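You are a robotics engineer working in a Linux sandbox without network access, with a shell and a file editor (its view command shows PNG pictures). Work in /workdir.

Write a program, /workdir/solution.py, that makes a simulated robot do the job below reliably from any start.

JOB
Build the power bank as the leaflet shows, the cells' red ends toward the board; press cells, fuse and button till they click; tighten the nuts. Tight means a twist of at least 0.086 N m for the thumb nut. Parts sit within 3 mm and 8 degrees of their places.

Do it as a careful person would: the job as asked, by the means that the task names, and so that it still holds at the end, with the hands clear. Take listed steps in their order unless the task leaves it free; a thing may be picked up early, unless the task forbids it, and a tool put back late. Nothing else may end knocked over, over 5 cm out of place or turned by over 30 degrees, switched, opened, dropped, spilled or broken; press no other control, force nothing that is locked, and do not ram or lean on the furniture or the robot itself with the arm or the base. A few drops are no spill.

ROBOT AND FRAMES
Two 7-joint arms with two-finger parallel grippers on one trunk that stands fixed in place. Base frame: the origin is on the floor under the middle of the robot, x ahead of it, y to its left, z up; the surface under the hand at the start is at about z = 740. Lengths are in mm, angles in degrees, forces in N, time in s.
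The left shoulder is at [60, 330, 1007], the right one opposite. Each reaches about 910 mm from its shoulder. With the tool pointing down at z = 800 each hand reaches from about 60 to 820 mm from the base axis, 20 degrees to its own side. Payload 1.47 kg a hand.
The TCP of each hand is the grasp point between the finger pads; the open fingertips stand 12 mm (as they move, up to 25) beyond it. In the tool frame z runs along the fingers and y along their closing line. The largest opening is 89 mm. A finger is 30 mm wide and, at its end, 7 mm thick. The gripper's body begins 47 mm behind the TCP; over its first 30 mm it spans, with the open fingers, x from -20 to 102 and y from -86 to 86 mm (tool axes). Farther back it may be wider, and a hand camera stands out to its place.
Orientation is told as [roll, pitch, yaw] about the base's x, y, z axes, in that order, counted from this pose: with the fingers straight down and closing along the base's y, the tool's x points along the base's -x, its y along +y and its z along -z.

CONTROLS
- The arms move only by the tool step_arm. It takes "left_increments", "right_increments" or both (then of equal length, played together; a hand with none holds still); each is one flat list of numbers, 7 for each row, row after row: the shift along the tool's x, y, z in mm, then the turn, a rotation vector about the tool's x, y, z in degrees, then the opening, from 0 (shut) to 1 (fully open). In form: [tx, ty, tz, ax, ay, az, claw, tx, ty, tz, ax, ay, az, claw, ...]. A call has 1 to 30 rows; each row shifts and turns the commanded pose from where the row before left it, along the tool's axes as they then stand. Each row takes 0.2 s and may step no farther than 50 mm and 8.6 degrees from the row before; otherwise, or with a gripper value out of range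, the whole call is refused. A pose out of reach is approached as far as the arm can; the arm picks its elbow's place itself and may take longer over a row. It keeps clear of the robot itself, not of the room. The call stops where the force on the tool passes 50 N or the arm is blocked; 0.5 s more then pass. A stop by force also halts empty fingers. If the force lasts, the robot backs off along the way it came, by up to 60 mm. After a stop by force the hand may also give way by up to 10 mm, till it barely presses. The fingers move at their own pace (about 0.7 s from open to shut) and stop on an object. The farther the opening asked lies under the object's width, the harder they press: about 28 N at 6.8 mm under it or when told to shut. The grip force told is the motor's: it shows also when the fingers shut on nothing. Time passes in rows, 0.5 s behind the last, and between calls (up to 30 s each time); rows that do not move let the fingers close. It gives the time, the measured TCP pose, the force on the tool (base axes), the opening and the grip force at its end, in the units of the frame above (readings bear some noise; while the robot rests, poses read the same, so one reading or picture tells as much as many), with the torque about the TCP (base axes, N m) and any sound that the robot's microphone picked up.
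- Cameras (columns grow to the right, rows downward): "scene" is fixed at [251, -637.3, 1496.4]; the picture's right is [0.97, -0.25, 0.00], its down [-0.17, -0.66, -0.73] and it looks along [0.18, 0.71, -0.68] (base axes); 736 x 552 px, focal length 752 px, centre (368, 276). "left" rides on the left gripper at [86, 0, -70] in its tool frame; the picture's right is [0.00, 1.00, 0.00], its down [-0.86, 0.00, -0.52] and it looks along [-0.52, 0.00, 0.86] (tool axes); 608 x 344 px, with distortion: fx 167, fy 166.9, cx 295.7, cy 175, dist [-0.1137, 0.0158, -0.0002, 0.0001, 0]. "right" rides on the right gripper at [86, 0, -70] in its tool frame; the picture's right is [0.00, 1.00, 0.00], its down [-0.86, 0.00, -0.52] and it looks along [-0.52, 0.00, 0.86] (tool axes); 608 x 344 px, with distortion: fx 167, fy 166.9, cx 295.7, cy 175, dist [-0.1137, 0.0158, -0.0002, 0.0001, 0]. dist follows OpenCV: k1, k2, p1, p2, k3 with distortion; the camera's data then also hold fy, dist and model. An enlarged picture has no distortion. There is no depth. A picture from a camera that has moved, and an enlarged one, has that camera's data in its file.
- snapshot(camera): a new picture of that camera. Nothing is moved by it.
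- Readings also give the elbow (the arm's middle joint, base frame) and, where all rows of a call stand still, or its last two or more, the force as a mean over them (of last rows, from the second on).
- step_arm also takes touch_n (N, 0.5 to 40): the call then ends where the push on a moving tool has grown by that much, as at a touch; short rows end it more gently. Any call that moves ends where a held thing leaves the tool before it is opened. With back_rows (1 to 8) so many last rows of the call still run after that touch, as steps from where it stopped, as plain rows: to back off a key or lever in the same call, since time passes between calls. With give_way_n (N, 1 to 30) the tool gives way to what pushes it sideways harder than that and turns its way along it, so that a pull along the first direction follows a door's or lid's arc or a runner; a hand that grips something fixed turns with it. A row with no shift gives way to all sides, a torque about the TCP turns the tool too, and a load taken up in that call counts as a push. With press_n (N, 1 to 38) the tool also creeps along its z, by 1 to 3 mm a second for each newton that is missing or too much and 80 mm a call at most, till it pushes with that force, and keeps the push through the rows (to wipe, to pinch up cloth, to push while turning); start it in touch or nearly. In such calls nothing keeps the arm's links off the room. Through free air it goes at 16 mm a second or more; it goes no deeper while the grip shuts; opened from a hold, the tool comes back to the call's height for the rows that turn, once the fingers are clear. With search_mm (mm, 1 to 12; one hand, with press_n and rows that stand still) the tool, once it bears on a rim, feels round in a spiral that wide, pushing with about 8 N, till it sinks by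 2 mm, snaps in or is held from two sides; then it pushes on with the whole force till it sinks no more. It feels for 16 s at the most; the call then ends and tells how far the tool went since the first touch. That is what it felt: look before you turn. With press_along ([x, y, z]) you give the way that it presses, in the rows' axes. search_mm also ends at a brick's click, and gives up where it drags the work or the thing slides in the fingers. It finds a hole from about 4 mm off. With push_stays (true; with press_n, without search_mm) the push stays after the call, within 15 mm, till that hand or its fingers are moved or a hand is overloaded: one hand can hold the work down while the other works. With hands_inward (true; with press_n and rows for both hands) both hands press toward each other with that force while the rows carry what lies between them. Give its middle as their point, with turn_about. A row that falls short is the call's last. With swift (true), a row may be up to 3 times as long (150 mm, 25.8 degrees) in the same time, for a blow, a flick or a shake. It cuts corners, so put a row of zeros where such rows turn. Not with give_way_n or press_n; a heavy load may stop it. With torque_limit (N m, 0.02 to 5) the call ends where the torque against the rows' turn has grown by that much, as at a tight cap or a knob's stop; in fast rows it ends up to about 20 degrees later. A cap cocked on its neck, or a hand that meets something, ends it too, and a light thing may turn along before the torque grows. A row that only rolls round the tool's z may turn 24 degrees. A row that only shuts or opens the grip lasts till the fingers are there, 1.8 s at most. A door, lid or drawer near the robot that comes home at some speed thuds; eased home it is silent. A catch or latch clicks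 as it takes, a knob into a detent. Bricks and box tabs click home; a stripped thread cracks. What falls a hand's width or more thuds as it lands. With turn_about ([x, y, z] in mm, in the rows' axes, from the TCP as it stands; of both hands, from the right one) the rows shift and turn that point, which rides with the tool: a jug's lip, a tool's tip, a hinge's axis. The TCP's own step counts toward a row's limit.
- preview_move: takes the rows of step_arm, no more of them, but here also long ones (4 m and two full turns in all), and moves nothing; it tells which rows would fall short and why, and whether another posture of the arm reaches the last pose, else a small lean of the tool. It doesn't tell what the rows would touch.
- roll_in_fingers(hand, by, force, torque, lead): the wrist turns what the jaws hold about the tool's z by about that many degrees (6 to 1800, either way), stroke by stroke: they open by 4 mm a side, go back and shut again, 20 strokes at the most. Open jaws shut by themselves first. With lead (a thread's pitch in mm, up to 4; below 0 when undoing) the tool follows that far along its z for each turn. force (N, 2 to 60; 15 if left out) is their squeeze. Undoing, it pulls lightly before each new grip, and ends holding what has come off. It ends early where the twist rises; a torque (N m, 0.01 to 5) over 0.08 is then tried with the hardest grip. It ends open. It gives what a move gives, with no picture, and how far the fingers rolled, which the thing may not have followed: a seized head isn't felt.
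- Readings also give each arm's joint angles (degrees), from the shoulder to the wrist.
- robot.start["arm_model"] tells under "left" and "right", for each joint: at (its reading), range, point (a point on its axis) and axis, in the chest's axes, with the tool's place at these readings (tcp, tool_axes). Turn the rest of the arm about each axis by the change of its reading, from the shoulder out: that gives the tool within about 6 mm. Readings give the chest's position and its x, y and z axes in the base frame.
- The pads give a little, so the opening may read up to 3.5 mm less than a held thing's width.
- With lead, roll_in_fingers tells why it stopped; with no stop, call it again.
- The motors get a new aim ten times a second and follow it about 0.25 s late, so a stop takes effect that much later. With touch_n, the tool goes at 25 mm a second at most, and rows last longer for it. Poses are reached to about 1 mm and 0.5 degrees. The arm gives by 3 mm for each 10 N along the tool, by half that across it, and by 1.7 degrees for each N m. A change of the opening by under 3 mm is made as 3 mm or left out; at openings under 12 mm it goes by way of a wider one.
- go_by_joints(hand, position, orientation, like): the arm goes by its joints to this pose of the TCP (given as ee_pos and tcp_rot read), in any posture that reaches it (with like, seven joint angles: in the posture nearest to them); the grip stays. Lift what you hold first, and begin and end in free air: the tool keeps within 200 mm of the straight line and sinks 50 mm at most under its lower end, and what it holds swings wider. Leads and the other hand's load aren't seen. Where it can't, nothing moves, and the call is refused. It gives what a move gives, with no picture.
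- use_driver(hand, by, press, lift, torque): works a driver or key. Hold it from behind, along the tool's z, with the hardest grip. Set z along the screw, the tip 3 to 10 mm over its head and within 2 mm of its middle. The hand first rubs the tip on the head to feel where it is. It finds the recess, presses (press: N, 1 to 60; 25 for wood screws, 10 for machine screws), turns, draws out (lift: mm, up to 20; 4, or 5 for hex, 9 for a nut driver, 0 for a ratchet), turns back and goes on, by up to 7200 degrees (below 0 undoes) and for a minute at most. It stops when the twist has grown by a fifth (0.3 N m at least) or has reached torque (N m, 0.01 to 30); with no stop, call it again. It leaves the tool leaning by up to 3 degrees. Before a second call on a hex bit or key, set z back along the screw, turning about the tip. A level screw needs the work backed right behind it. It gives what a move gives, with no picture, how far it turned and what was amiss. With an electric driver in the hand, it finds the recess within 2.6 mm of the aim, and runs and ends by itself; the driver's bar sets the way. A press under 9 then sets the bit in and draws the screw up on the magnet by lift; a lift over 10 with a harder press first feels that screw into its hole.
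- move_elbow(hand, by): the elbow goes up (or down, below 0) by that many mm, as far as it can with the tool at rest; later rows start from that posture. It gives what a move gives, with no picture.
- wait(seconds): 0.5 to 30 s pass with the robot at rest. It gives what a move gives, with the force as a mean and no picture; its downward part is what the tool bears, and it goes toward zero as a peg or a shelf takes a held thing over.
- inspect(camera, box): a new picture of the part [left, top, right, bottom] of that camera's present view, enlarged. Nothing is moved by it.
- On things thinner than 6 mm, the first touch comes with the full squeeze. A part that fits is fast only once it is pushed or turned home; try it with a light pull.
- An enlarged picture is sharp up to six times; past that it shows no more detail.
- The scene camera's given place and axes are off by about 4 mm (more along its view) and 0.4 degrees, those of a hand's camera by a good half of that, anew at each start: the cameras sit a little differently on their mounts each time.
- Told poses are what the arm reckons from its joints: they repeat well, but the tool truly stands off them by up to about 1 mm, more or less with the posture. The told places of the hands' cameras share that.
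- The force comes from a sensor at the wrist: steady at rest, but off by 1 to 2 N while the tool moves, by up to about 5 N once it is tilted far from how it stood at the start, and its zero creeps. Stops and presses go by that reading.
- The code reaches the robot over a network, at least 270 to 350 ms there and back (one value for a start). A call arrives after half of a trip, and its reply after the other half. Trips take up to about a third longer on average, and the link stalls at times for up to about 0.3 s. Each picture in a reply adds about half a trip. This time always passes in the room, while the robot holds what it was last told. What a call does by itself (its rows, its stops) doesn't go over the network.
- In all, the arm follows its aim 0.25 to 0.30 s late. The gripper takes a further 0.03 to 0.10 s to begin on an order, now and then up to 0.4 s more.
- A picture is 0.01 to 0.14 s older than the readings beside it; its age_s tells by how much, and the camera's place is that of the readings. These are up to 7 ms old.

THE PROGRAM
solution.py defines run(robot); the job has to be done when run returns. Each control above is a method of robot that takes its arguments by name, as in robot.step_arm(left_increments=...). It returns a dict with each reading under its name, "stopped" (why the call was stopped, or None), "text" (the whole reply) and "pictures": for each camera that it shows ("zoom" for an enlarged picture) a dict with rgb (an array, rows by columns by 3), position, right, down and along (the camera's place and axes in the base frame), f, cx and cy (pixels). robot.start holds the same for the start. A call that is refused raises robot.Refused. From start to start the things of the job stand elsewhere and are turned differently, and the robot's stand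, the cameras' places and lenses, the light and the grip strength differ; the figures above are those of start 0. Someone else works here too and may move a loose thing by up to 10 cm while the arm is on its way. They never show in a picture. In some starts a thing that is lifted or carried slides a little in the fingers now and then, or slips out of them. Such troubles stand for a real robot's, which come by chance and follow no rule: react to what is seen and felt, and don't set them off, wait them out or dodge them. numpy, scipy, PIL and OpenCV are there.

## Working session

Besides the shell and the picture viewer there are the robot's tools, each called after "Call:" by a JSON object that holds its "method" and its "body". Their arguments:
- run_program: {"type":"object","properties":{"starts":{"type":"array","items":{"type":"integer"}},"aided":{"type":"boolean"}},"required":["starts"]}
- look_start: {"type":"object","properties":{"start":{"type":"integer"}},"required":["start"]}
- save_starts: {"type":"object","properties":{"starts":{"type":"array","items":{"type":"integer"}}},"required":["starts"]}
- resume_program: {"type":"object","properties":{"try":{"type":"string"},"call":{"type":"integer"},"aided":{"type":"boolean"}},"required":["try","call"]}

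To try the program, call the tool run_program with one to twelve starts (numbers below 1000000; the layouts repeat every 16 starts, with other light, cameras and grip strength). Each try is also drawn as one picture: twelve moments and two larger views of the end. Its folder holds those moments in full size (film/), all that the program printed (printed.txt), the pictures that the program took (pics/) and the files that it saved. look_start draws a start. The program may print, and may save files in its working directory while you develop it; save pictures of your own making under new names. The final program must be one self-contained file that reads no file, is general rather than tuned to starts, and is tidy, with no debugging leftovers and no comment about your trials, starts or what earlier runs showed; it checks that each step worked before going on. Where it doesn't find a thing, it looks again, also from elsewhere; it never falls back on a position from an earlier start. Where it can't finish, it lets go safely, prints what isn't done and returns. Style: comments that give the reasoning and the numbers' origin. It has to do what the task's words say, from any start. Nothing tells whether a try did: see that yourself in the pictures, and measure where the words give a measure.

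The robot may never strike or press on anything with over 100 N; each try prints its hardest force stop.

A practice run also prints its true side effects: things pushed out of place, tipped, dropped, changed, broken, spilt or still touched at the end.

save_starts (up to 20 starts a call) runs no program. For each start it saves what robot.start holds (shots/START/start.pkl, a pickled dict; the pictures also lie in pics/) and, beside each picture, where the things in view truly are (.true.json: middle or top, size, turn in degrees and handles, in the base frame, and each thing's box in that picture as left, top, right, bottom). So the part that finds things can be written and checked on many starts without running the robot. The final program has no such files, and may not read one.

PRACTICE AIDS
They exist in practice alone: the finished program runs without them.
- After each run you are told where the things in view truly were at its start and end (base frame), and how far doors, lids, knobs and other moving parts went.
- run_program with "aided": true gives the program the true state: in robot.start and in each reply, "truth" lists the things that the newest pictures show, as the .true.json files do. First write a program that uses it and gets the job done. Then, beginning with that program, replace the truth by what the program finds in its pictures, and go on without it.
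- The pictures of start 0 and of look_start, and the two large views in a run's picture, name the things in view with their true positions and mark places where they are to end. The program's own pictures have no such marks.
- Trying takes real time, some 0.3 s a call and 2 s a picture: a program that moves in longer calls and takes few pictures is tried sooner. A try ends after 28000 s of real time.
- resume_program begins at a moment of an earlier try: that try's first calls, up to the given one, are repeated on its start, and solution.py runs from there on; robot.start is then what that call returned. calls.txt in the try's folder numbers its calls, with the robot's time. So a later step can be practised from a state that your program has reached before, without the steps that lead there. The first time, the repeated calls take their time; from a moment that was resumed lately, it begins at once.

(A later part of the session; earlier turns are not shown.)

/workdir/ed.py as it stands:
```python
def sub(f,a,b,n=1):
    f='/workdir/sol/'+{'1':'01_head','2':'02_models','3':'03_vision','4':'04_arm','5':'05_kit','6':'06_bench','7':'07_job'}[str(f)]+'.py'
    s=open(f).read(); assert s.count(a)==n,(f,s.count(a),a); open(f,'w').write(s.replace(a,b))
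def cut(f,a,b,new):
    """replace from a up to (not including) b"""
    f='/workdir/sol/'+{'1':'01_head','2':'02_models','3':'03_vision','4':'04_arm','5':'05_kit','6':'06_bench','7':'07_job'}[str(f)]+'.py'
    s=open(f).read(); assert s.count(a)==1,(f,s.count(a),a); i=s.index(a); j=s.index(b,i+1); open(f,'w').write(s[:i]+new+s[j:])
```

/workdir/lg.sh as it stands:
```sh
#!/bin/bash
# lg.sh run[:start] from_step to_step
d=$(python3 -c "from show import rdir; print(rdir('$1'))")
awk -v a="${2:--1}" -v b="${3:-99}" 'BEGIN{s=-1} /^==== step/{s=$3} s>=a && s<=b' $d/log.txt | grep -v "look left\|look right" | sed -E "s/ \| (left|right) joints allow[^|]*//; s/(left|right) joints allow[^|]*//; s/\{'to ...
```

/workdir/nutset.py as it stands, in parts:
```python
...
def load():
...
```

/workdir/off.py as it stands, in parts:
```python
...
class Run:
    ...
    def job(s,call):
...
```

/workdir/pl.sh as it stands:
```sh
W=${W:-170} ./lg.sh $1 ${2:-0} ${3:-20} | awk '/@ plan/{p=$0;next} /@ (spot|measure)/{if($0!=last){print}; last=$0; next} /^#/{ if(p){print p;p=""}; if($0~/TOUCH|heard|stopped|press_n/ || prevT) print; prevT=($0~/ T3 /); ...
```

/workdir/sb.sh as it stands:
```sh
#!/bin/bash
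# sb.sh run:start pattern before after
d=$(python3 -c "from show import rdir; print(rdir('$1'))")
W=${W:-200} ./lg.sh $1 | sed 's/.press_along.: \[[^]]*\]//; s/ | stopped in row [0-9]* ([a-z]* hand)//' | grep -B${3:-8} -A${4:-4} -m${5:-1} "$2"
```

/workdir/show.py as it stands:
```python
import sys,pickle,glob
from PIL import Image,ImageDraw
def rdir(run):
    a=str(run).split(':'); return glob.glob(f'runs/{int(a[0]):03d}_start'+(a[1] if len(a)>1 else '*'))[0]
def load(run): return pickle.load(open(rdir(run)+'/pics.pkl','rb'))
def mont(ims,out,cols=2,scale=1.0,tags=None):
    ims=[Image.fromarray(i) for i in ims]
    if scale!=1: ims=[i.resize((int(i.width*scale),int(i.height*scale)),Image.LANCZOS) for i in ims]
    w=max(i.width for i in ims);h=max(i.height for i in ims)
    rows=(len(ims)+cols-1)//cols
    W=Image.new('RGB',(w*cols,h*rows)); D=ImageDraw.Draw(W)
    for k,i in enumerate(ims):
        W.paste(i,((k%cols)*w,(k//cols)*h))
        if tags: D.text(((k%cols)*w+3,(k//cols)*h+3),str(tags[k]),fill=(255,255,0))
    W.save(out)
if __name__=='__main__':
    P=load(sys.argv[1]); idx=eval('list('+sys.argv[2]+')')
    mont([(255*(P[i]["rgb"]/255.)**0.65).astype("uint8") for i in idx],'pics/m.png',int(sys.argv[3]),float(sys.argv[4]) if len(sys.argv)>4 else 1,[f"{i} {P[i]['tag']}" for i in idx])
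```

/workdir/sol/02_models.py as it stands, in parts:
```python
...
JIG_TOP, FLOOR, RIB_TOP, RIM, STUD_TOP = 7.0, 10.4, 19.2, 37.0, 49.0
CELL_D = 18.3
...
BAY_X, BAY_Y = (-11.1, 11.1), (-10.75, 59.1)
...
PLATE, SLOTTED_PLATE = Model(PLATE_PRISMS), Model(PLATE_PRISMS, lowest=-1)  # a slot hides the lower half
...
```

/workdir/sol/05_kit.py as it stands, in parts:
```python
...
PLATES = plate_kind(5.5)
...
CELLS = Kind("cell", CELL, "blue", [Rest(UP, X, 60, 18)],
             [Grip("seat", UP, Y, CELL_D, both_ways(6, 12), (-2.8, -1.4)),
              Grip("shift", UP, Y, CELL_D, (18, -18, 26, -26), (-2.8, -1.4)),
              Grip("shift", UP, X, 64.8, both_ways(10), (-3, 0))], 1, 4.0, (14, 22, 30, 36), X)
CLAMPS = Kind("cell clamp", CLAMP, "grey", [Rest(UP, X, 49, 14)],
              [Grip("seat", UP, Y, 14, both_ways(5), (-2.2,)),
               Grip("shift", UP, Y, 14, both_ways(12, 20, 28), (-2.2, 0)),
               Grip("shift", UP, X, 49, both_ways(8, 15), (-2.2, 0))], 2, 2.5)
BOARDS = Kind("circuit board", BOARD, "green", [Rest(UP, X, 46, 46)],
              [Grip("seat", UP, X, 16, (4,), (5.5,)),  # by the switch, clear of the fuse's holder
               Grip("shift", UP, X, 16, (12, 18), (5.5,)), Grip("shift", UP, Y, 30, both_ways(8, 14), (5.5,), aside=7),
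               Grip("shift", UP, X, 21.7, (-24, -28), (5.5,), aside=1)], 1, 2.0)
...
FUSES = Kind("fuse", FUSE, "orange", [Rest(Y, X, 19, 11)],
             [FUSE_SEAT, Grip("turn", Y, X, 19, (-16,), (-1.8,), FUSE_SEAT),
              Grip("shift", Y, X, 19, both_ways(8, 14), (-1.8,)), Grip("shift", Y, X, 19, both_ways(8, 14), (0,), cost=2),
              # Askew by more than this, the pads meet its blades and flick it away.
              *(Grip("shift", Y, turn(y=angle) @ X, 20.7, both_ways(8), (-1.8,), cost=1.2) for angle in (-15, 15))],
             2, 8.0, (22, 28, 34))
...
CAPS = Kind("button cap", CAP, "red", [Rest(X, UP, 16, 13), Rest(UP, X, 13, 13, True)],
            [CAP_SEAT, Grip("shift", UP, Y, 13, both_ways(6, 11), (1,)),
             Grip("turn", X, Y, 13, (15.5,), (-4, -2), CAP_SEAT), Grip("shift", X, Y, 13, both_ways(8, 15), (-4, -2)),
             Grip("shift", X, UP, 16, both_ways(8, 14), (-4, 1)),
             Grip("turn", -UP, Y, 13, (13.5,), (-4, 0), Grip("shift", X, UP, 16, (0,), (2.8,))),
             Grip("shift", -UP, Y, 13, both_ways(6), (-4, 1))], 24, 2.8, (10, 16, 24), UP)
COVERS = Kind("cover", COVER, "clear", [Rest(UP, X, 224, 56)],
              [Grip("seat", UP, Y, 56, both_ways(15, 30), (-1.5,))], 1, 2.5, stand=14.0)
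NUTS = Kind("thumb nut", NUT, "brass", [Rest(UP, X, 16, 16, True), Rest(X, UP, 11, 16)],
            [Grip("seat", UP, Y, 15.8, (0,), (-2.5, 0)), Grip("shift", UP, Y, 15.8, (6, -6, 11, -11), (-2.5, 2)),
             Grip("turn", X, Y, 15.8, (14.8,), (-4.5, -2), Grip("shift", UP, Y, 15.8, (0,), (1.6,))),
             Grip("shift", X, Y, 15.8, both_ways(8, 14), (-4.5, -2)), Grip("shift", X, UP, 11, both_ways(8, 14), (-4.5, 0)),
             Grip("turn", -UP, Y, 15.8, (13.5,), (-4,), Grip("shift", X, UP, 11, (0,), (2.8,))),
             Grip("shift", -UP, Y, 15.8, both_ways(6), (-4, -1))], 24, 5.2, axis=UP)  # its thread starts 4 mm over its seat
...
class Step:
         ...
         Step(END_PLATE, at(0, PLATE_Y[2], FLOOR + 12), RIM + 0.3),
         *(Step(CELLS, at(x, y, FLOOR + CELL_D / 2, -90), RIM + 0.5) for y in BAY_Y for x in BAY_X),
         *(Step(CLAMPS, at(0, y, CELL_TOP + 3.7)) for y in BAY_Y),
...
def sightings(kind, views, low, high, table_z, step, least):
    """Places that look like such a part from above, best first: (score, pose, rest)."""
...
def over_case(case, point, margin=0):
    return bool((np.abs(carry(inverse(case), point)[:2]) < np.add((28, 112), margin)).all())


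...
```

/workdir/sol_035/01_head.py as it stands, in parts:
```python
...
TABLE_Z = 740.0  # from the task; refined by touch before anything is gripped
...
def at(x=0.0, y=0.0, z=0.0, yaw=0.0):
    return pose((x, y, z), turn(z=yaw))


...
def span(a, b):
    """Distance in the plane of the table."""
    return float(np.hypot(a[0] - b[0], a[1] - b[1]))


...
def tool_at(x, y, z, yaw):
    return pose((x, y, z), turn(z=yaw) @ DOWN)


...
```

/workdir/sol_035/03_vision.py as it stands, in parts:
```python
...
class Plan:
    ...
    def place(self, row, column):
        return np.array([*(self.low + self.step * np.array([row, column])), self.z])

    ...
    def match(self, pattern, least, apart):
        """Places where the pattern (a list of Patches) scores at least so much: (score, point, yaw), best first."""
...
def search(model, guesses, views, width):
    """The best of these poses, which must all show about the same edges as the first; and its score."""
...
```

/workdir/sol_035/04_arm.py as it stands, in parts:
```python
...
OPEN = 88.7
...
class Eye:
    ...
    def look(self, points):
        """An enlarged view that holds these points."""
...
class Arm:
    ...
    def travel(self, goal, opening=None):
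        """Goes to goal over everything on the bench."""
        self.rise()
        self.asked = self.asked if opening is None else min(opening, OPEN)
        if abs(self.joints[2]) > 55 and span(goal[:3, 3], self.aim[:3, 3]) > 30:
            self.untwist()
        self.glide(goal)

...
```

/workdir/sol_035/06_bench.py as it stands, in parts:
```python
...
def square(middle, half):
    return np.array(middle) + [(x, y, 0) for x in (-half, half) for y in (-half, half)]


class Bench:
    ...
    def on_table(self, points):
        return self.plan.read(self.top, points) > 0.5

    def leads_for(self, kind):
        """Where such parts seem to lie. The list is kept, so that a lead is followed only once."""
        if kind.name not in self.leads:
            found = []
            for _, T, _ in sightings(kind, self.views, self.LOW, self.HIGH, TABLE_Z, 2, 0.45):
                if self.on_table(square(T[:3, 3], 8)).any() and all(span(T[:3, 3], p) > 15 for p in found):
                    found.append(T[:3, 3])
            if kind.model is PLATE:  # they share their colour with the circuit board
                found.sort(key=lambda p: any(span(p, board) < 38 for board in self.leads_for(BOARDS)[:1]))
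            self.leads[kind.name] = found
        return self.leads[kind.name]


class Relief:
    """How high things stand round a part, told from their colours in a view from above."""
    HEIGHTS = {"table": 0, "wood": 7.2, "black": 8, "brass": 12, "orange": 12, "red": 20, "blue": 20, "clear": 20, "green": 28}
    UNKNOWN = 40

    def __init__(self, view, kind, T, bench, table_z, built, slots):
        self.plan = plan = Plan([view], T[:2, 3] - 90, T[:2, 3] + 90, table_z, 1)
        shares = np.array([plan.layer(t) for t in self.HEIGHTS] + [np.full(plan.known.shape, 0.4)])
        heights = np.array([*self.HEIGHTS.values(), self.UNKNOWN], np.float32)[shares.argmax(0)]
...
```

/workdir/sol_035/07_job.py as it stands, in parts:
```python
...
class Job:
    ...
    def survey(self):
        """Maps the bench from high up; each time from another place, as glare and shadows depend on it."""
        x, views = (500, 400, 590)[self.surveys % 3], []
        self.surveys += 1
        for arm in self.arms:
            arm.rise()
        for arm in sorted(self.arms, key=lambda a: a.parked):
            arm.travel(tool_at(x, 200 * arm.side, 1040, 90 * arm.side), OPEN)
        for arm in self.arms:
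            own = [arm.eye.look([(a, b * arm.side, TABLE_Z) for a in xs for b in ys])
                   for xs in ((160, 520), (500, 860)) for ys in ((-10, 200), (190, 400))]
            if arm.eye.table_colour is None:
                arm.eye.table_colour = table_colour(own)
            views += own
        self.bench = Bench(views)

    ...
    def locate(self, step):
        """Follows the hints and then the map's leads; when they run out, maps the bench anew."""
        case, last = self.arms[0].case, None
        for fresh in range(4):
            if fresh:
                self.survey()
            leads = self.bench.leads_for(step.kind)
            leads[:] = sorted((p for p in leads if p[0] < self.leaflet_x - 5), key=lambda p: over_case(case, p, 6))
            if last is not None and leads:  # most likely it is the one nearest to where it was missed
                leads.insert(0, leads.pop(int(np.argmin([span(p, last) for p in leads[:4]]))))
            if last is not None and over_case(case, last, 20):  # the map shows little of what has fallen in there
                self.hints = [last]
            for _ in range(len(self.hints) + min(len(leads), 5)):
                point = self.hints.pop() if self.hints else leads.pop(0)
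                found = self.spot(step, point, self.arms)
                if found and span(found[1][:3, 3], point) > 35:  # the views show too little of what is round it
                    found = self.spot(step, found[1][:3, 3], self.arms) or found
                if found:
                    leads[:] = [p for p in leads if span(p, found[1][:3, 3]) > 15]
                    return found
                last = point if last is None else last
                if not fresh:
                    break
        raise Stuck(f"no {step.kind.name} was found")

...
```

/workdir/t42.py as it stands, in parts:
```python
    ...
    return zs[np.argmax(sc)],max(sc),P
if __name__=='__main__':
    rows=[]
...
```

```bash
cd /workdir && W=170 ./pl.sh 35:57 6 6 | head -30;  W=170 ./sb.sh 35:62 "SETBACK the fingers" 12 3 2
```

```text
==== step 6 cell call 207 t420.4 cpu 76
  @ spot cell [630.07 140.84 749.87  -0.    -0.   -82.02] 0.53 [d052]
  @ spot cell [630.07 140.84 749.87  -0.    -0.   -82.02] 0.53 [d053]
  @ plan left seat 1.33 27.3 [628.4  152.72 772.31] 97.98 
  @ measure [629.9  140.5  749.61  -0.05  -0.05 -81.99] [629.89 140.47 749.63  -0.06  -0.07 -82.  ] 0.84 0.76 [d054]
  @ plan left seat 1.33 27.3 [628.21 152.39 772.06] 98.0 
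#215 t439.0 l 13 T3 [628.1 152.0 775.6] [0.1 0.0 98.1] F [-0.1 -0.2 0.0] w 27.5 : TOUCH
  @ SETBACK the fingers met something on the way down 
#216 t440.3 l 2  [628.0 152.1 824.5] [0.1 0.0 98.1] F [-0.2 0.1 -0.7] w 27.5  
  @ spot cell [629.72 141.26 748.74   0.03   0.03 -82.08] 0.69 [d055]
  @ spot cell [629.72 141.26 748.74   0.03   0.03 -82.08] 0.69 [d056]
  @ plan left seat 0.67 27.3 [630.55 135.3  771.17] 97.92 
  @ measure [629.81 140.74 749.04   0.     0.   -82.04] [629.79 140.7  749.09  -0.    -0.01 -82.03] 0.76 0.75 [d057]
  @ plan left seat 0.67 27.3 [630.62 134.76 771.53] 97.97 
#225 t459.5 l 1  [631.0 134.2 772.0] [-0.2 0.1 97.9] F [0.0 -0.2 0.1] w 18.5  
  @ in hand [ -6.2   -0.    22.76 180.    -0.     0.11] [  -6.08   -0.25   22.67 -180.      0.02    0.  ] 0.73 [d058]
  @ sight [457.95  55.47 739.91   0.07   0.     0.44] 0.66 [0.07 0.1  0.12] [d059]
  @ lowered 20.0 [ -0.09  -0.42 -20.  ] 
#232 t471.8 l 1  [469.4 108.3 802.2] [0.1 -0.1 90.4] F [-0.3 -0.4 0.0] w 24.0  
#236 t480.1 l 16 T3 [470.0 114.4 792.3] [0.0 0.0 90.4] F [-0.5 -0.2 0.2] w 0.0 : TOUCH
#237 t481.4 l 2 {'press_n': 14 } [470.2 114.3 792.1] [-0.4 0.0 90.4] F [-5.4 2.8 17.9] w 0.0 J
#238 t482.6 l 2 {'press_n': 2 } [470.1 113.8 792.8] [-0.2 0.0 90.3] F [0.0 -1.0 2.6] w 0.0 J3 
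  @ sight [458.35  55.7  739.5    0.1   -0.05   0.25] 0.73 [0.04 0.05 0.07] [d060]
  @ check [ 0.64 -0.    1.23  0.06 -0.24  0.12] 0.92 0.69 [d061]
  @ spot cell [ 447.51  197.79  748.73    0.13    0.   -179.81] 0.71 [d052]
  @ plan right shift 4.52 73.8 [447.48 197.79 768.73] -89.81 [d053]
#205 t435.3 r 5  [448.5 198.1 824.4] [0.2 -0.1 -90.0] F [0.5 0.1 0.2] w 73.5 J3 -3 J7 -37 
  @ measure [447.74 198.06 749.16   0.05  -0.   179.91] [447.76 198.13 749.24   0.06  -0.   179.87] 0.79 0.85 [d054]
  @ plan right seat 1.89 23.9 [459.77 198.1  773.07] 179.87 [d055]
#207 t440.5 r 13  [460.3 197.7 824.5] [0.0 -0.2 179.6] F [0.4 0.3 0.5] w 23.2 J3 -20 J7 45 
  @ measure [447.56 197.81 749.17  -0.42   0.   179.82] [447.59 197.79 749.22  -0.47   0.   179.79] 0.81 0.79 [d056]
  @ plan right seat 2.49 21.5 [459.47 197.75 773.12] 179.79 [d057]
#209 t443.4 r 1  [460.1 197.8 824.6] [0.0 -0.2 179.7] F [0.4 0.1 0.2] w 29.5 J3 -20 J7 45 
#210 t444.7 r 1  [460.1 197.8 824.6] [0.0 -0.2 179.7] F [0.5 0.4 0.3] w 21.2 J3 -20 J7 45 
#211 t445.7 r 1  [460.0 197.8 820.3] [0.3 0.5 179.7] F [0.3 0.3 0.3] w 21.2 J3 -20 J7 45 
#212 t449.0 r 13 T3 [460.0 198.2 777.7] [-0.1 0.3 179.7] F [0.3 0.4 1.2] w 21.5 J3 -19 J7 44: TOUCH
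  @ SETBACK the fingers met something on the way down 
#213 t450.4 r 2  [460.2 198.3 824.5] [-0.2 0.3 179.7] F [0.4 0.4 0.8] w 21.2 J3 -19 J7 45 
#214 t453.2 r 9  [404.5 123.4 854.6] [0.0 0.1 -119.7] F [0.3 0.6 0.5] w 88.8 J3 -9 J7 -11 
#216 t455.3 r 4  [448.2 197.7 854.6] [0.0 0.0 -119.8] F [0.1 0.4 0.3] w 88.8 J3 -10 J7 -10 
--
  @ cap end [np.float64(0.013512708297828486) np.float64(0.3353420676091969)] 72.13 70.69 
  @ spot button cap [ 256.7  -136.12  746.22   59.74  -74.87   59.75] 0.83 [d114]
  @ spot button cap [ 256.7  -136.12  746.22   59.74  -74.87   59.75] 0.83 [d115]
  @ plan left turn 0.52 22.0 [ 260.14 -121.    767.42] -102.82 
#389 t800.0 l 19  [260.8 -120.6 824.4] [-0.1 0.0 -102.7] F [0.1 -0.4 0.3] w 21.5 J3 13 J7 147 
  @ cap end [np.float64(0.011063326127341858) np.float64(0.33360834745220597) np.float64(-0.5824541103608422)] 26.0 43.57 
  @ measure [ 256.85 -136.28  746.61   59.77  -74.97   59.67] [ 256.86 -136.31  746.6    59.77  -74.98   59.66] 0.95 0.94 [d116]
  @ plan left turn 0.52 22.0 [ 260.31 -121.24  767.83] -102.88 
#391 t802.4 l 1  [260.2 -121.5 820.2] [-0.1 -0.1 -102.8] F [-0.2 -0.7 0.6] w 21.5 J3 13 J7 147 
#392 t806.1 l 14 T3 [260.7 -121.6 768.2] [-0.1 0.0 -102.8] F [0.1 -0.6 0.4] w 21.5 J3 12 J7 149 
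#393 t807.3 l 1  [260.7 -121.6 768.4] [-0.1 -0.1 -102.8] F [-0.1 -0.8 0.4] w 0.0 J3 12 J7 149 
#394 t808.5 l 1  [260.8 -121.6 768.4] [-0.1 -0.1 -102.8] F [0.0 -0.6 0.6] w 22.0 J3 12 J7 149 
  @ SETBACK the fingers did not close on it as they should 
#395 t810.0 l 3  [260.7 -121.1 824.3] [-0.1 -0.1 -102.8] F [0.1 -0.6 0.3] w 22.0 J3 13 J7 147 
#396 t814.8 l 19  [213.6 -61.5 854.6] [-0.3 -0.1 119.6] F [0.1 -0.6 0.4] w 88.8 J3 27 J7 9 
#398 t817.0 l 4  [257.1 -136.4 854.6] [-0.3 0.0 120.0] F [-0.1 -0.7 0.3] w 88.8 J3 25 J7 14 
```

```bash
cd /workdir && python3 - <<'EOF'
from ed import *
sub(7,'''        """Maps the bench from high up; each time from another place, as glare and shadows depend on it."""
        x, views = (500, 400, 590)[self.surveys % 3], []
''','''        """Maps the bench from high up. Glare, shadows and the seam between the two hands' views can each hide
        a part, so each map is made from another place."""
        (x, y), views = ((500, 0), (400, 55), (590, -55))[self.surveys % 3], []
''')
sub(7,"arm.travel(tool_at(x, 200 * arm.side, 1040, 90 * arm.side), OPEN)","arm.travel(tool_at(x, y + 200 * arm.side, 1040, 90 * arm.side), OPEN)")
sub(7,'''            own = [arm.eye.look([(a, b * arm.side, TABLE_Z) for a in xs for b in ys])
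                   for xs in ((160, 520), (500, 860)) for ys in ((-10, 200), (190, 400))]
''','''            seam = y * arm.side
            own = [arm.eye.look([(a, b * arm.side, TABLE_Z) for a in xs for b in ys])
                   for xs in ((160, 520), (500, 860)) for ys in ((seam - 10, 200), (190, 400))]
''')
sub(7,'''            if last is not None and over_case(case, last, 20):  # the map shows little of what has fallen in there
                self.hints = [last]
''','''            if last is not None and over_case(case, last, 20):  # the map shows little of what has fallen in there
                self.hints = [last]
            if fresh == 1 and step.kind.model is PLATE:  # nor of a thin plate in the shade of its rack
                self.hints = self.slots[-1:] + self.hints
''')
sub(6,"for board in self.leads_for(BOARDS)[:1]))","for board in self.leads_for(BOARDS)))")
sub(5,"*(Step(CELLS, at(x, y, FLOOR + CELL_D / 2, -90), RIM + 0.5) for y in BAY_Y for x in BAY_X),",
      "*(Step(CELLS, at(x, y, FLOOR + CELL_D / 2, -90), RIM + 0.5, inset=x / 6) for y in BAY_Y for x in BAY_X),")
EOF
cat > t45.py <<'EOF'
from off import *
for name in sys.argv[1:]:
    r=Run(name); job=r.job(r.states[0]['call']); b=job.bench
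    c=job.arms[0].case[:3,3]
    print(name,'case',c[:2].round(),'plates',[tuple((p[:2]-c[:2]).round().astype(int).tolist()) for p in b.leads_for(PLATES) if p[0]<job.leaflet_x-5],'boards',[tuple((p[:2]-c[:2]).round().astype(int).tolist()) for p in b.leads_for(BOARDS)])
EOF
python3 t45.py 35:{51,57,58,60,62,64,65,70,71,74,77,79} 34:{48,49,50,52,53,54,55,56,59,61,63} 2>&1 | cut -c1-220
```

```text
35:51 case [407. -45.] plates [(-135, 41), (-133, 79), (-135, 1), (-69, -219), (-159, 43), (-111, 43)] boards []
35:57 case [458.  55.] plates [(-128, 81), (-134, 39), (-134, -1), (-136, -169), (-146, -157), (-140, -193), (-122, -163)] boards [(-142, -173), (282, -133)]
35:58 case [509.   6.] plates [(-131, 38), (-131, 78), (-27, -186), (-43, -200)] boards [(293, -160), (-25, -194)]
35:60 case [408.   5.] plates [(-136, 81), (-136, 39), (-46, -383), (-90, -79), (-104, -99)] boards [(-90, -91)]
35:62 case [458.  55.] plates [(-134, -1), (-134, 81), (-134, 39), (142, -217), (126, -235), (118, -207)] boards [(132, -223), (288, -153)]
35:64 case [408.  56.] plates [(-136, 80), (-136, 40), (-136, -2), (-12, -184), (-36, -180), (-28, -204)] boards [(-18, -190)]
35:65 case [559. -95.] plates [(-131, 81), (-131, -1), (-131, 41), (-155, 83), (-155, 1), (177, -167), (193, -147), (169, -137)] boards [(179, -157)]
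35:70 case [559.   5.] plates [(-131, 79), (-131, 39), (-131, -3), (-65, -203)] boards []
35:71 case [558.   5.] plates [(-130, 79), (-130, -1), (-130, 39), (-96, -201)] boards [(270, -179)]
35:74 case [508.   6.] plates [(-130, 78), (-130, 38), (-128, -2), (-26, -188), (-42, -200)] boards [(-24, -194), (294, -164)]
35:77 case [558. -44.] plates [(-130, 80), (-130, 0), (-130, 42), (-154, 2), (-154, 78), (-106, 78), (14, -182), (8, -208)] boards [(12, -192)]
35:79 case [408. 105.] plates [(-138, 43), (-136, 83), (-136, 1), (-114, 41), (176, -65), (198, -55)] boards [(184, -57)]
34:48 case [408.  56.] plates [(-134, 0), (-134, 82), (-134, 40), (-12, -182), (-30, -200)] boards [(-18, -188)]
34:49 case [558. -94.] plates [(-130, 0), (-132, 40), (-132, 82), (-42, -294), (-154, 2), (178, -166), (194, -146), (170, -136)] boards [(180, -156)]
34:50 case [508.   6.] plates [(-130, 78), (-132, 38), (-130, -2), (-100, -130), (-122, -116)] boards [(-108, -122)]
34:52 case [410. -45.] plates [(-136, 41), (-136, 79), (-136, 1), (-160, 43), (-112, 43), (194, -155), (214, -141), (186, -129)] boards [(200, -145)]
34:53 case [407.  55.] plates [(-135, 39), (-135, -1), (-135, 81), (-61, -207), (-81, -193), (-67, -231), (-87, -217)] boards [(-69, -209)]
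34:54 case [559.   6.] plates [(-131, 80), (-131, -2), (-133, 38), (-75, -196)] boards []
34:55 case [557.   5.] plates [(-131, 79), (-131, 39), (-129, -1), (-101, -225), (-99, -201), (-83, -235)] boards [(-89, -219)]
34:56 case [459. -45.] plates [(-135, 41), (-133, 1), (-137, 77), (-159, 43), (-111, 43), (-85, -163), (-105, -155)] boards [(-91, -167)]
34:59 case [457. 106.] plates [(-133, 80), (-133, 0), (-133, 40), (113, -168), (97, -160), (99, -184)] boards [(101, -172), (289, -162)]
34:61 case [558. -43.] plates [(-132, 1), (-132, 41), (-130, 77), (16, -181), (8, -207)] boards [(12, -191)]
34:63 case [408. 106.] plates [(-138, 40), (-136, 82), (-138, 0), (-112, 40), (176, -66), (200, -58), (176, -40)] boards [(184, -60)]
```

```bash
cd /workdir && ls runs/035_start51 | grep -v "^d[0-9]" ; ls shots | head -30; ls shots/0 shots/0/pics 2>/dev/null; python3 -c "
import json;d=json.load(open('shots/3/pics/000_scene.true.json'));print(type(d));print(str(d)[:900])"
```

```text
calls.txt
film
film.png
log.txt
pics
printed.txt
replies.pkl
solution.py
state.pkl
0
1
10
11
12
13
14
15
2
3
4
5
6
7
8
9
shots/0:
pics
start.pkl

shots/0/pics:
000_left.json
000_left.png
000_left.true.json
000_right.json
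000_right.png
000_right.true.json
000_scene.json
000_scene.png
000_scene.true.json
<class 'dict'>
{'time_s': 0.0, 'things': [{'name': 'contact plate', 'centre': [278.0, 35.0, 755.0], 'size': [3.0, 49.0, 24.0], 'yaw': -90.0, 'tilt': 0, 'foot_top_z': [743.0, 767.0], 'box': [332, 348, 358, 376]}, {'name': 'contact plate', 'centre': [278.0, -5.0, 755.0], 'size': [3.0, 49.0, 24.0], 'yaw': -90.0, 'tilt': 0, 'foot_top_z': [743.0, 767.0], 'box': [351, 331, 377, 358]}, {'name': 'contact plate', 'centre': [278.0, -45.0, 755.0], 'size': [3.0, 49.0, 24.0], 'yaw': -90.0, 'tilt': 0, 'foot_top_z': [743.0, 767.0], 'box': [370, 315, 396, 341]}, {'name': 'cell clamp', 'centre': [224.0, 167.0, 744.0], 'size': [14.0, 49.0, 8.0], 'yaw': -142.0, 'tilt': 0, 'foot_top_z': [740.0, 747.0], 'box': [296, 435, 312, 472]}, {'name': 'cell clamp', 'centre': [591.0, -187.0, 744.0], 'size': [14.0, 49.0, 8.0], 'yaw': 66.0, 'tilt': 0, 'foot_top_z': [740.0, 747.0], 'box': [299, 179, 316, 200]}, {'name': 'circuit board',
```

```bash
cd /workdir && cat > t46.py <<'EOF'
from off import *
def truth(s):
    out={}
    for cam in ('scene','left','right'):
        for t in json.load(open(f'shots/{s%16}/pics/000_{cam}.true.json'))['things']:
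            L=out.setdefault(t['name'],[])
            if 'centre' in t and all(span(t['centre'],p)>3 for p in L): L.append(t['centre'])
    return out
KINDS=[PLATES,CELLS,CLAMPS,BOARDS,FUSES,CAPS,COVERS,NUTS]
if __name__=='__main__':
  for name in sys.argv[1:]:
    r=Run(name); job=r.job(r.states[0]['call']); b=job.bench; tr=truth(int(name.split(':')[1]))
    line=name
    for k in KINDS:
        key=[n for n in tr if k.name.split()[-1]==n.split()[-1]]
        P=tr[key[0]] if key else []
        S=[(s,T[:3,3]) for s,T,_ in sightings(k,b.views,b.LOW,b.HIGH,TABLE_Z,2,0.25) if T[0,3]<job.leaflet_x-5 and b.on_table(square(T[:3,3],8)).any()]
        sc=[max([s for s,p in S if span(p,q)<16]+[0]) for q in P]
        false=max([s for s,p in S if all(span(p,q)>30 for q in P)]+[0])
        line+=f" |{k.name.split()[-1][:5]} {min(sc+[9]):.2f}/{false:.2f}"
    print(line,flush=True)
EOF
(python3 t46.py 35:{51,57,58,60,62,64,65,70,71,74,77,79} > /tmp/a.txt &  python3 t46.py 34:{48,49,50,52,53,54,55,56,59,61,63} > /tmp/b.txt; wait); cat /tmp/a.txt /tmp/b.txt
```

```text
35:51 |plate 0.67/0.49 |cell 1.03/0.52 |clamp 0.98/0.99 |board 0.45/0.00 |fuse 1.13/0.60 |cap 1.22/0.79 |cover 1.17/0.47 |nut 1.13/1.20
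35:57 |plate 0.61/0.76 |cell 1.15/0.52 |clamp 1.12/0.98 |board 0.88/0.25 |fuse 1.13/0.61 |cap 1.20/0.92 |cover 1.16/0.46 |nut 1.18/1.28
35:58 |plate 0.00/0.72 |cell 1.03/0.51 |clamp 1.02/1.00 |board 0.51/0.25 |fuse 1.16/0.57 |cap 1.18/1.00 |cover 1.15/0.44 |nut 1.21/1.28
35:60 |plate 0.00/0.78 |cell 1.04/0.51 |clamp 1.15/0.99 |board 0.85/0.29 |fuse 1.08/0.64 |cap 1.18/0.96 |cover 1.17/0.47 |nut 1.16/1.24
35:62 |plate 0.64/0.69 |cell 0.98/0.49 |clamp 1.14/0.97 |board 0.80/0.25 |fuse 1.13/0.58 |cap 1.19/0.88 |cover 1.16/0.46 |nut 1.22/1.23
35:64 |plate 0.60/0.69 |cell 0.93/0.49 |clamp 0.74/0.99 |board 0.67/0.25 |fuse 1.10/0.65 |cap 1.18/1.01 |cover 1.16/0.46 |nut 1.20/1.20
35:65 |plate 0.86/0.84 |cell 1.04/0.46 |clamp 1.13/0.98 |board 0.85/0.29 |fuse 1.13/0.52 |cap 1.21/0.83 |cover 1.16/0.49 |nut 1.16/1.25
35:70 |plate 0.50/0.46 |cell 1.01/0.53 |clamp 1.11/0.98 |board 0.29/0.00 |fuse 1.17/0.47 |cap 1.20/1.06 |cover 1.16/0.45 |nut 0.00/1.23
35:71 |plate 0.55/0.51 |cell 1.11/0.50 |clamp 1.07/0.99 |board 0.42/0.26 |fuse 1.13/0.47 |cap 1.20/0.86 |cover 1.17/0.45 |nut 1.22/1.27
35:74 |plate 0.57/0.74 |cell 1.04/0.49 |clamp 1.09/0.98 |board 0.56/0.25 |fuse 1.17/0.53 |cap 1.21/1.03 |cover 1.16/0.46 |nut 1.22/1.25
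35:77 |plate 0.83/0.70 |cell 1.10/0.55 |clamp 1.05/0.97 |board 0.77/0.00 |fuse 1.11/0.58 |cap 1.25/0.95 |cover 1.17/0.48 |nut 1.12/1.22
35:79 |plate 0.72/0.72 |cell 0.89/0.49 |clamp 1.09/0.96 |board 0.85/0.25 |fuse 1.12/0.72 |cap 1.14/0.98 |cover 1.16/0.48 |nut 1.10/1.01
34:48 |plate 0.62/0.75 |cell 0.95/0.47 |clamp 0.00/0.99 |board 0.71/0.25 |fuse 1.10/0.64 |cap 1.14/0.96 |cover 1.16/0.46 |nut 1.22/1.17
34:49 |plate 0.84/0.85 |cell 0.99/0.48 |clamp 1.08/0.93 |board 0.86/0.36 |fuse 1.12/0.57 |cap 1.21/0.84 |cover 1.14/0.47 |nut 1.18/0.83
34:50 |plate 0.52/0.81 |cell 0.93/0.45 |clamp 1.13/1.01 |board 0.90/0.26 |fuse 1.12/0.52 |cap 1.22/0.92 |cover 1.16/0.46 |nut 1.20/1.00
34:52 |plate 0.68/0.71 |cell 0.95/0.53 |clamp 1.11/0.99 |board 0.86/0.29 |fuse 1.11/0.67 |cap 1.18/0.99 |cover 1.17/0.50 |nut 1.13/1.21
34:53 |plate 0.64/0.73 |cell 0.94/0.47 |clamp 1.13/0.98 |board 0.83/0.26 |fuse 1.12/0.65 |cap 1.17/0.86 |cover 1.17/0.44 |nut 0.88/1.20
34:54 |plate 0.60/0.49 |cell 1.04/0.56 |clamp 1.11/0.99 |board 0.36/0.26 |fuse 1.17/0.53 |cap 1.20/1.05 |cover 1.15/0.45 |nut 1.23/1.24
34:55 |plate 0.49/0.61 |cell 1.11/0.48 |clamp 0.97/0.94 |board 0.56/0.25 |fuse 1.10/0.50 |cap 1.19/0.86 |cover 1.15/0.45 |nut 1.22/1.24
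34:56 |plate 0.62/0.62 |cell 1.12/0.52 |clamp 1.06/0.98 |board 0.57/0.00 |fuse 1.17/0.65 |cap 1.20/0.96 |cover 1.16/0.44 |nut 1.14/1.23
34:59 |plate 0.71/0.70 |cell 0.95/0.52 |clamp 1.07/0.98 |board 0.76/0.25 |fuse 1.14/0.72 |cap 1.20/0.98 |cover 1.16/0.48 |nut 1.25/1.22
34:61 |plate 0.60/0.61 |cell 1.03/0.50 |clamp 1.05/0.99 |board 0.71/0.27 |fuse 1.12/0.57 |cap 1.24/0.93 |cover 1.15/0.47 |nut 1.17/1.23
34:63 |plate 0.71/0.73 |cell 0.90/0.46 |clamp 1.10/0.94 |board 0.85/0.25 |fuse 1.11/0.71 |cap 1.13/1.01 |cover 1.16/0.48 |nut 1.14/1.15
```

```bash
cd /workdir && python3 - <<'EOF'
from ed import *
cut(6,'    def leads_for(self, kind):','class Relief:','''    def leads_for(self, kind, leaflet_x):
        """Where such parts seem to lie, the leaflet's pictures aside. The list is kept, so that a lead is followed once."""
        if kind.name not in self.leads:
            found, least = [], 0.25 if kind.tint == "green" else 0.45  # under glare, dark green looks much like the table
            for _, T, _ in sightings(kind, self.views, self.LOW, self.HIGH, TABLE_Z, 2, least):
                point = T[:3, 3]
                if point[0] < leaflet_x - 5 and self.on_table(square(point, 8)).any() and all(span(point, p) > 15 for p in found):
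                    found.append(point)
            if kind.model is PLATE:  # they share their colour with the circuit board
                found.sort(key=lambda p: any(span(p, board) < 38 for board in self.leads_for(BOARDS, leaflet_x)[:1]))
            self.leads[kind.name] = found
        return self.leads[kind.name]


''')
sub(7,'''            leads = self.bench.leads_for(step.kind)
            leads[:] = sorted((p for p in leads if p[0] < self.leaflet_x - 5), key=lambda p: over_case(case, p, 6))
''','''            leads = self.bench.leads_for(step.kind, self.leaflet_x)
            leads.sort(key=lambda p: over_case(case, p, 6))
''')
EOF
sed -i 's/leads_for(PLATES)/leads_for(PLATES,job.leaflet_x)/; s/leads_for(BOARDS)/leads_for(BOARDS,job.leaflet_x)/' t45.py
(python3 t45.py 35:{51,57,58,60,62,64,65,70,71,74,77,79} > /tmp/a.txt &  python3 t45.py 34:{48,49,50,52,53,54,55,56,59,61,63} > /tmp/b.txt; wait); cat /tmp/a.txt /tmp/b.txt | cut -c1-330
```

```text
35:51 case [407. -45.] plates [(-135, 41), (-133, 79), (-135, 1), (-159, 43), (-111, 43), (-157, 77), (-107, 79), (-53, -307), (65, -201), (-29, -303), (-69, -219), (-53, -237)] boards [(-65, -225)]
35:57 case [458.  55.] plates [(-128, 81), (-134, 39), (-134, -1), (-152, 79), (-110, 41), (66, -201), (-38, -381), (-34, -287), (-136, -169), (-146, -157), (-140, -193), (-122, -163), (-162, -183)] boards [(-142, -173), (-132, -193), (-122, -163), (-154, -153), (-54, -411)]
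35:58 case [509.   6.] plates [(-131, 38), (-131, 78), (-45, -382), (-155, 36), (-155, 80), (-51, -304), (-33, -288), (67, -202), (-27, -186), (-43, -200), (-3, -184), (-17, -164), (-47, -172)] boards [(-25, -194), (-27, -172), (-5, -184), (-45, -390)]
35:60 case [408.   5.] plates [(-136, 81), (-136, 39), (-46, -383), (-112, 79), (-160, 79), (-34, -295), (66, -201), (-166, 213), (-90, -79), (-104, -99), (-72, -105), (-106, -81)] boards [(-90, -91), (-78, -71), (-110, -81), (-44, -387), (-104, -111), (-40, -303), (-30, -369)]
35:62 case [458.  55.] plates [(-134, -1), (-134, 81), (-134, 39), (-158, -3), (-158, 79), (-110, -3), (-40, -381), (66, -201), (-36, -289), (142, -217), (126, -235), (118, -207), (150, -241)] boards [(132, -223), (148, -207), (152, -233), (116, -239), (116, -207), (-54, -413)]
35:64 case [408.  56.] plates [(-136, 80), (-136, 40), (-136, -2), (-112, 82), (-160, 38), (64, -202), (-186, 164), (-12, -184), (-36, -180), (-28, -204)] boards [(-18, -190), (-34, -174), (0, -176), (-60, -410), (-60, -316)]
35:65 case [559. -95.] plates [(-131, 81), (-131, -1), (-131, 41), (-155, 83), (-155, 1), (-107, 1), (-49, -299), (-107, 83), (-155, 39), (65, -201), (177, -167), (193, -147), (169, -137), (197, -181), (171, -191)] boards [(179, -157), (159, -167), (193, -175), (-45, -301), (169, -137), (201, -147), (-45, -277)]
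35:70 case [559.   5.] plates [(-131, 79), (-131, 39), (-131, -3), (-155, 37), (-155, 77), (67, -201), (-155, -1), (-49, -381), (-65, -203), (-69, -179)] boards [(-71, -203)]
35:71 case [558.   5.] plates [(-130, 79), (-130, -1), (-130, 39), (-154, -3), (-154, 81), (-128, -215), (-46, -383), (66, -201), (152, 169), (-96, -201), (-106, -225)] boards [(-90, -219), (-46, -321)]
35:74 case [508.   6.] plates [(-130, 78), (-130, 38), (-128, -2), (-154, 80), (-106, 80), (68, -204), (-48, -384), (-172, 186), (-26, -188), (-42, -200), (-2, -186), (-16, -166), (-44, -172)] boards [(-24, -194), (-28, -172), (-52, -322)]
35:77 case [558. -44.] plates [(-130, 80), (-130, 0), (-130, 42), (-154, 2), (-154, 78), (-106, 78), (-106, 2), (-154, 44), (-106, 44), (-46, -292), (66, -202), (206, 56), (14, -182), (8, -208), (-8, -194), (34, -198)] boards [(12, -192), (14, -170), (-10, -194), (8, -216)]
35:79 case [408. 105.] plates [(-138, 43), (-136, 83), (-136, 1), (-114, 41), (-112, 81), (-162, 41), (-38, -475), (66, -199), (-34, -381), (176, -65), (198, -55), (196, -79), (178, -41)] boards [(184, -57), (196, -77), (206, -49), (162, -65), (178, -35), (-58, -407), (-58, -311)]
34:48 case [408.  56.] plates [(-134, 0), (-134, 82), (-134, 40), (-110, 80), (-158, -2), (-158, 80), (-38, -382), (-12, -182), (-30, -200), (-34, -172), (4, -202)] boards [(-18, -188), (2, -176), (-34, -172), (-60, -410)]
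34:49 case [558. -94.] plates [(-130, 0), (-132, 40), (-132, 82), (-42, -294), (-154, 2), (-156, 42), (-108, 42), (-106, 2), (-108, 84), (66, -200), (178, -166), (194, -146), (170, -136), (198, -180), (172, -190)] boards [(180, -156), (160, -166), (-44, -298), (-46, -276), (194, -174), (170, -136), (202, -146)]
34:50 case [508.   6.] plates [(-130, 78), (-132, 38), (-130, -2), (-154, 80), (-48, -382), (66, -202), (-100, -130), (-122, -116), (-124, -140), (-94, -106)] boards [(-108, -122), (-88, -134), (-114, -144), (-128, -110), (-94, -104), (-52, -320)]
34:52 case [410. -45.] plates [(-136, 41), (-136, 79), (-136, 1), (-160, 43), (-112, 43), (-40, -299), (-160, 77), (64, -201), (194, -155), (214, -141), (186, -129), (216, -165)] boards [(200, -145), (182, -159), (218, -161), (218, -131), (-42, -305), (184, -127)]
34:53 case [407.  55.] plates [(-135, 39), (-135, -1), (-135, 81), (-37, -383), (-111, 41), (-159, 41), (-61, -207), (-81, -193), (-67, -231), (-87, -217)] boards [(-69, -209), (-49, -199), (-75, -187), (-63, -231), (-59, -411), (-43, -387)]
34:54 case [559.   6.] plates [(-131, 80), (-131, -2), (-133, 38), (-49, -384), (-155, -4), (-155, 78), (-107, 78), (-157, 40), (67, -202), (-75, -196), (-51, -190), (-67, -172)] boards [(-71, -204), (-45, -390)]
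34:55 case [557.   5.] plates [(-131, 79), (-131, 39), (-129, -1), (-155, 81), (67, -201), (-45, -383), (151, 167), (-101, -225), (-99, -201), (-83, -235), (-123, -215)] boards [(-89, -219), (-109, -229), (-99, -199), (-47, -321)]
34:56 case [459. -45.] plates [(-135, 41), (-133, 1), (-137, 77), (-159, 43), (-111, 43), (-159, 1), (-53, -305), (65, -201), (-173, 147), (-31, -295), (-85, -163), (-105, -155)] boards [(-91, -167), (-77, -149)]
34:59 case [457. 106.] plates [(-133, 80), (-133, 0), (-133, 40), (-109, -2), (-157, 82), (-157, -2), (65, -200), (119, 228), (113, -168), (97, -160), (99, -184), (87, -172), (131, -184)] boards [(101, -172), (123, -166), (97, -148), (105, -194), (-55, -408)]
34:61 case [558. -43.] plates [(-132, 1), (-132, 41), (-130, 77), (-108, 3), (-46, -291), (-156, 3), (-156, 43), (-154, 79), (66, -201), (204, 53), (16, -181), (8, -207), (-6, -191), (34, -197)] boards [(12, -191), (-10, -193), (16, -169), (-48, -299), (10, -215)]
34:63 case [408. 106.] plates [(-138, 40), (-136, 82), (-138, 0), (-112, 40), (-112, 80), (-162, 42), (-44, -472), (-34, -384), (64, -200), (176, -66), (200, -58), (176, -40), (194, -82)] boards [(184, -60), (194, -80), (206, -52), (162, -68), (178, -38), (-60, -408)]
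```

```bash
cd /workdir && cat > t47.py <<'EOF'
import re,glob,collections
tot=collections.Counter(); n=0
for d in sorted(glob.glob('runs/03[01345]_start*')+glob.glob('runs/029_start*')):
    L=[l for l in open(d+'/log.txt')]
    kind=None
    for i,l in enumerate(L):
        m=re.match(r'==== step \d+ (.*) call',l)
        if m: kind=m[1]
        if 'SETBACK it slipped' in l:
            moves=[x for x in L[max(0,i-14):i] if re.match(r'#\d+ t',x)]
            ws=[float(re.search(r' w ([\d.]+)',x)[1]) for x in moves]
            # calls since closing
            k=0
            for j in range(len(ws)-2,0,-1):
                k+=1
                if ws[j-1]>ws[j]+2: break
            pos=re.search(r'\[([^\]]*)\] \[[^\]]*\] F',moves[-1])[1]
            row=re.search(r'stopped in row (\d+)',moves[-1])
            print(d[5:],kind,'call',k,'row',row and row[1],'of',moves[-1].split()[3],pos)
EOF
python3 t47.py
```

```text
029_start34 cell clamp call 1 row 3 of 3 536.8, -150.0, 827.2
029_start34 cell clamp call 2 row 13 of 14 496.3, 45.1, 826.9
029_start36 cell call 1 row 1 of 13 251.9, 90.4, 831.2
029_start36 cell call 1 row 3 of 3 602.2, 12.2, 831.9
029_start36 cell call 2 row 20 of 24 446.0, -48.3, 831.1
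030_start27 circuit board call 2 row 23 of 23 522.6, 30.5, 833.1
030_start31 circuit board call 2 row 5 of 15 561.6, 37.8, 833.5
031_start34 fuse call 3 row 3 of 3 513.6, -69.6, 837.8
031_start34 fuse call 3 row 3 of 3 511.2, -69.1, 838.0
033_start26 contact plate call 4 row None of 1 449.3, -49.4, 828.5
033_start26 fuse call 4 row None of 1 454.4, 47.8, 811.4
033_start27 contact plate call 4 row None of 1 398.5, 109.7, 828.6
033_start27 contact plate call 2 row 9 of 30 403.8, -54.9, 843.3
033_start27 fuse call 4 row None of 1 415.1, 23.8, 812.2
033_start28 contact plate call 4 row None of 1 468.2, 43.3, 828.1
033_start28 fuse call 4 row None of 1 454.4, -21.5, 811.4
033_start29 contact plate call 4 row None of 1 499.0, 24.5, 829.0
033_start29 fuse call 4 row None of 1 612.3, -71.8, 811.9
033_start31 contact plate call 4 row None of 1 347.8, 77.2, 827.8
033_start31 fuse call 4 row None of 1 368.5, 111.4, 811.7
033_start32 contact plate call 4 row None of 1 347.2, 43.7, 828.6
033_start33 contact plate call 4 row None of 1 497.2, -44.6, 829.0
033_start33 fuse call 4 row None of 1 626.7, -78.4, 812.1
033_start34 contact plate call 1 row 3 of 3 377.1, 85.1, 841.9
033_start34 contact plate call 4 row None of 1 447.4, 72.1, 828.0
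033_start36 contact plate call 4 row None of 1 348.4, -42.7, 827.9
033_start36 contact plate call 1 row None of 18 484.3, -23.4, 866.6
033_start36 circuit board call 2 row 16 of 18 483.5, -122.7, 831.8
033_start36 fuse call 4 row None of 1 340.6, -95.4, 811.2
033_start37 contact plate call 4 row None of 1 348.1, 38.7, 828.6
033_start38 contact plate call 4 row None of 1 497.8, 36.9, 828.9
033_start39 contact plate call 4 row None of 1 617.4, -15.9, 828.5
033_start39 fuse call 4 row None of 1 627.5, 59.2, 812.2
034_start48 contact plate call 1 row 3 of 3 278.0, 95.0, 845.2
034_start48 cell call 1 row 4 of 4 569.0, -88.4, 831.8
034_start48 cell call 1 row 3 of 3 309.5, 183.9, 831.7
034_start48 cell call 2 row 8 of 11 335.1, 81.4, 832.1
034_start49 cell call 1 row 4 of 4 394.0, -258.9, 830.8
034_start52 fuse call 2 row 10 of 15 469.7, 23.4, 914.9
034_start63 circuit board call 1 row 4 of 4 596.7, 39.7, 825.9
034_start63 thumb nut call 2 row 15 of 18 337.5, 3.7, 840.2
035_start60 thumb nut call 2 row 5 of 13 265.1, -61.1, 836.2
035_start62 cell call 1 row 3 of 3 558.2, 222.6, 830.8
035_start62 thumb nut call 2 row 5 of 18 353.0, 42.5, 834.1
035_start74 contact plate call 1 row 3 of 3 377.9, 5.0, 845.4
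035_start74 cell call 1 row 4 of 4 603.5, 241.5, 834.5
035_start77 contact plate call 1 row 3 of 3 428.6, 35.5, 842.3
035_start77 contact plate call 1 row 3 of 3 428.4, -45.4, 842.3
```

```bash
cd /workdir && cat x33.py build.py; ls x*.py
```

```text
_take = Job.take
def _t(self, kind, grasp):
    _take(self, kind, grasp)
    seen = _D.__dict__.setdefault('dropped', set())
    if kind.name in seen or kind is BOARDS: return
    seen.add(kind.name); arm = grasp.arm
    rng = np.random.default_rng(int(abs(arm.robot.start['left_ee_pos'][1]) * 10) + len(seen))
    for _ in range(200):
        side = rng.choice([-1, 1]); place = carry(arm.case, (side * (54 if kind is FUSES else 60), rng.uniform(-70, 70), 0))
        T = at(*place[:2], arm.aim[2, 3], rng.uniform(0, 360)) @ pose(axes=arm.aim[:3, :3])
        T = at(*(place - carry(T, arm.held.pose[:3, 3]))[:2]) @ T
        if self.strain(arm, T) < 1: break
    self.go(arm, arm.above(T)); arm.move(raised(arm.aim, -14)); arm.grip(45); _say('INJECTED DROP', kind.name, place)
    raise Dropped(place)
Job.take = _t
"""build.py final | dev [stop=N] [resume=runs/x:step]"""
import sys,glob,re,pickle,os
src=''.join(open(f).read() for f in sorted(glob.glob('/workdir/sol/0*.py')))
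opt=dict(a.split('=',1) for a in sys.argv[2:])
if sys.argv[1]=='final':
    src=''.join(l for l in src.splitlines(True) if not l.rstrip().endswith('# dev'))
else:
    res=[]
    for item in opt.get('resume','').split(',') if 'resume' in opt else []:
        d,k=item.split(':'); f=open(d+'/state.pkl','rb')
        while True:
            st=pickle.load(f)
            if st['done']==int(k): break
        m=[re.search(r'call (\d+) t([\d.]+)',l) for l in open(d+'/log.txt') if l.startswith(f'==== step {k} ')][0]
        res.append((os.path.abspath(d),st['call'],float(m[2]),[a['aim'][:3,3].tolist() for a in st['arms']])); print('resume',d,'call',st['call'])
    src+=f"\nRESUMES={res!r}\nRESUME=None\nSTOP_AT={opt.get('stop')}\nMAX_SB={opt.get('sb',99)}\nT_MAX={opt.get('tmax',2400)}\nONLY=[{opt.get('only','')}]\nRUN_ID={int(__import__('time').time())}\n"+open('/workdir/devpart.py').read()
    if 'extra' in opt: src+='\n'+open(opt['extra']).read()
compile(src,'solution.py','exec'); open('/workdir/solution.py','w').write(src)
x30.py
x31.py
x32.py
x33.py
```

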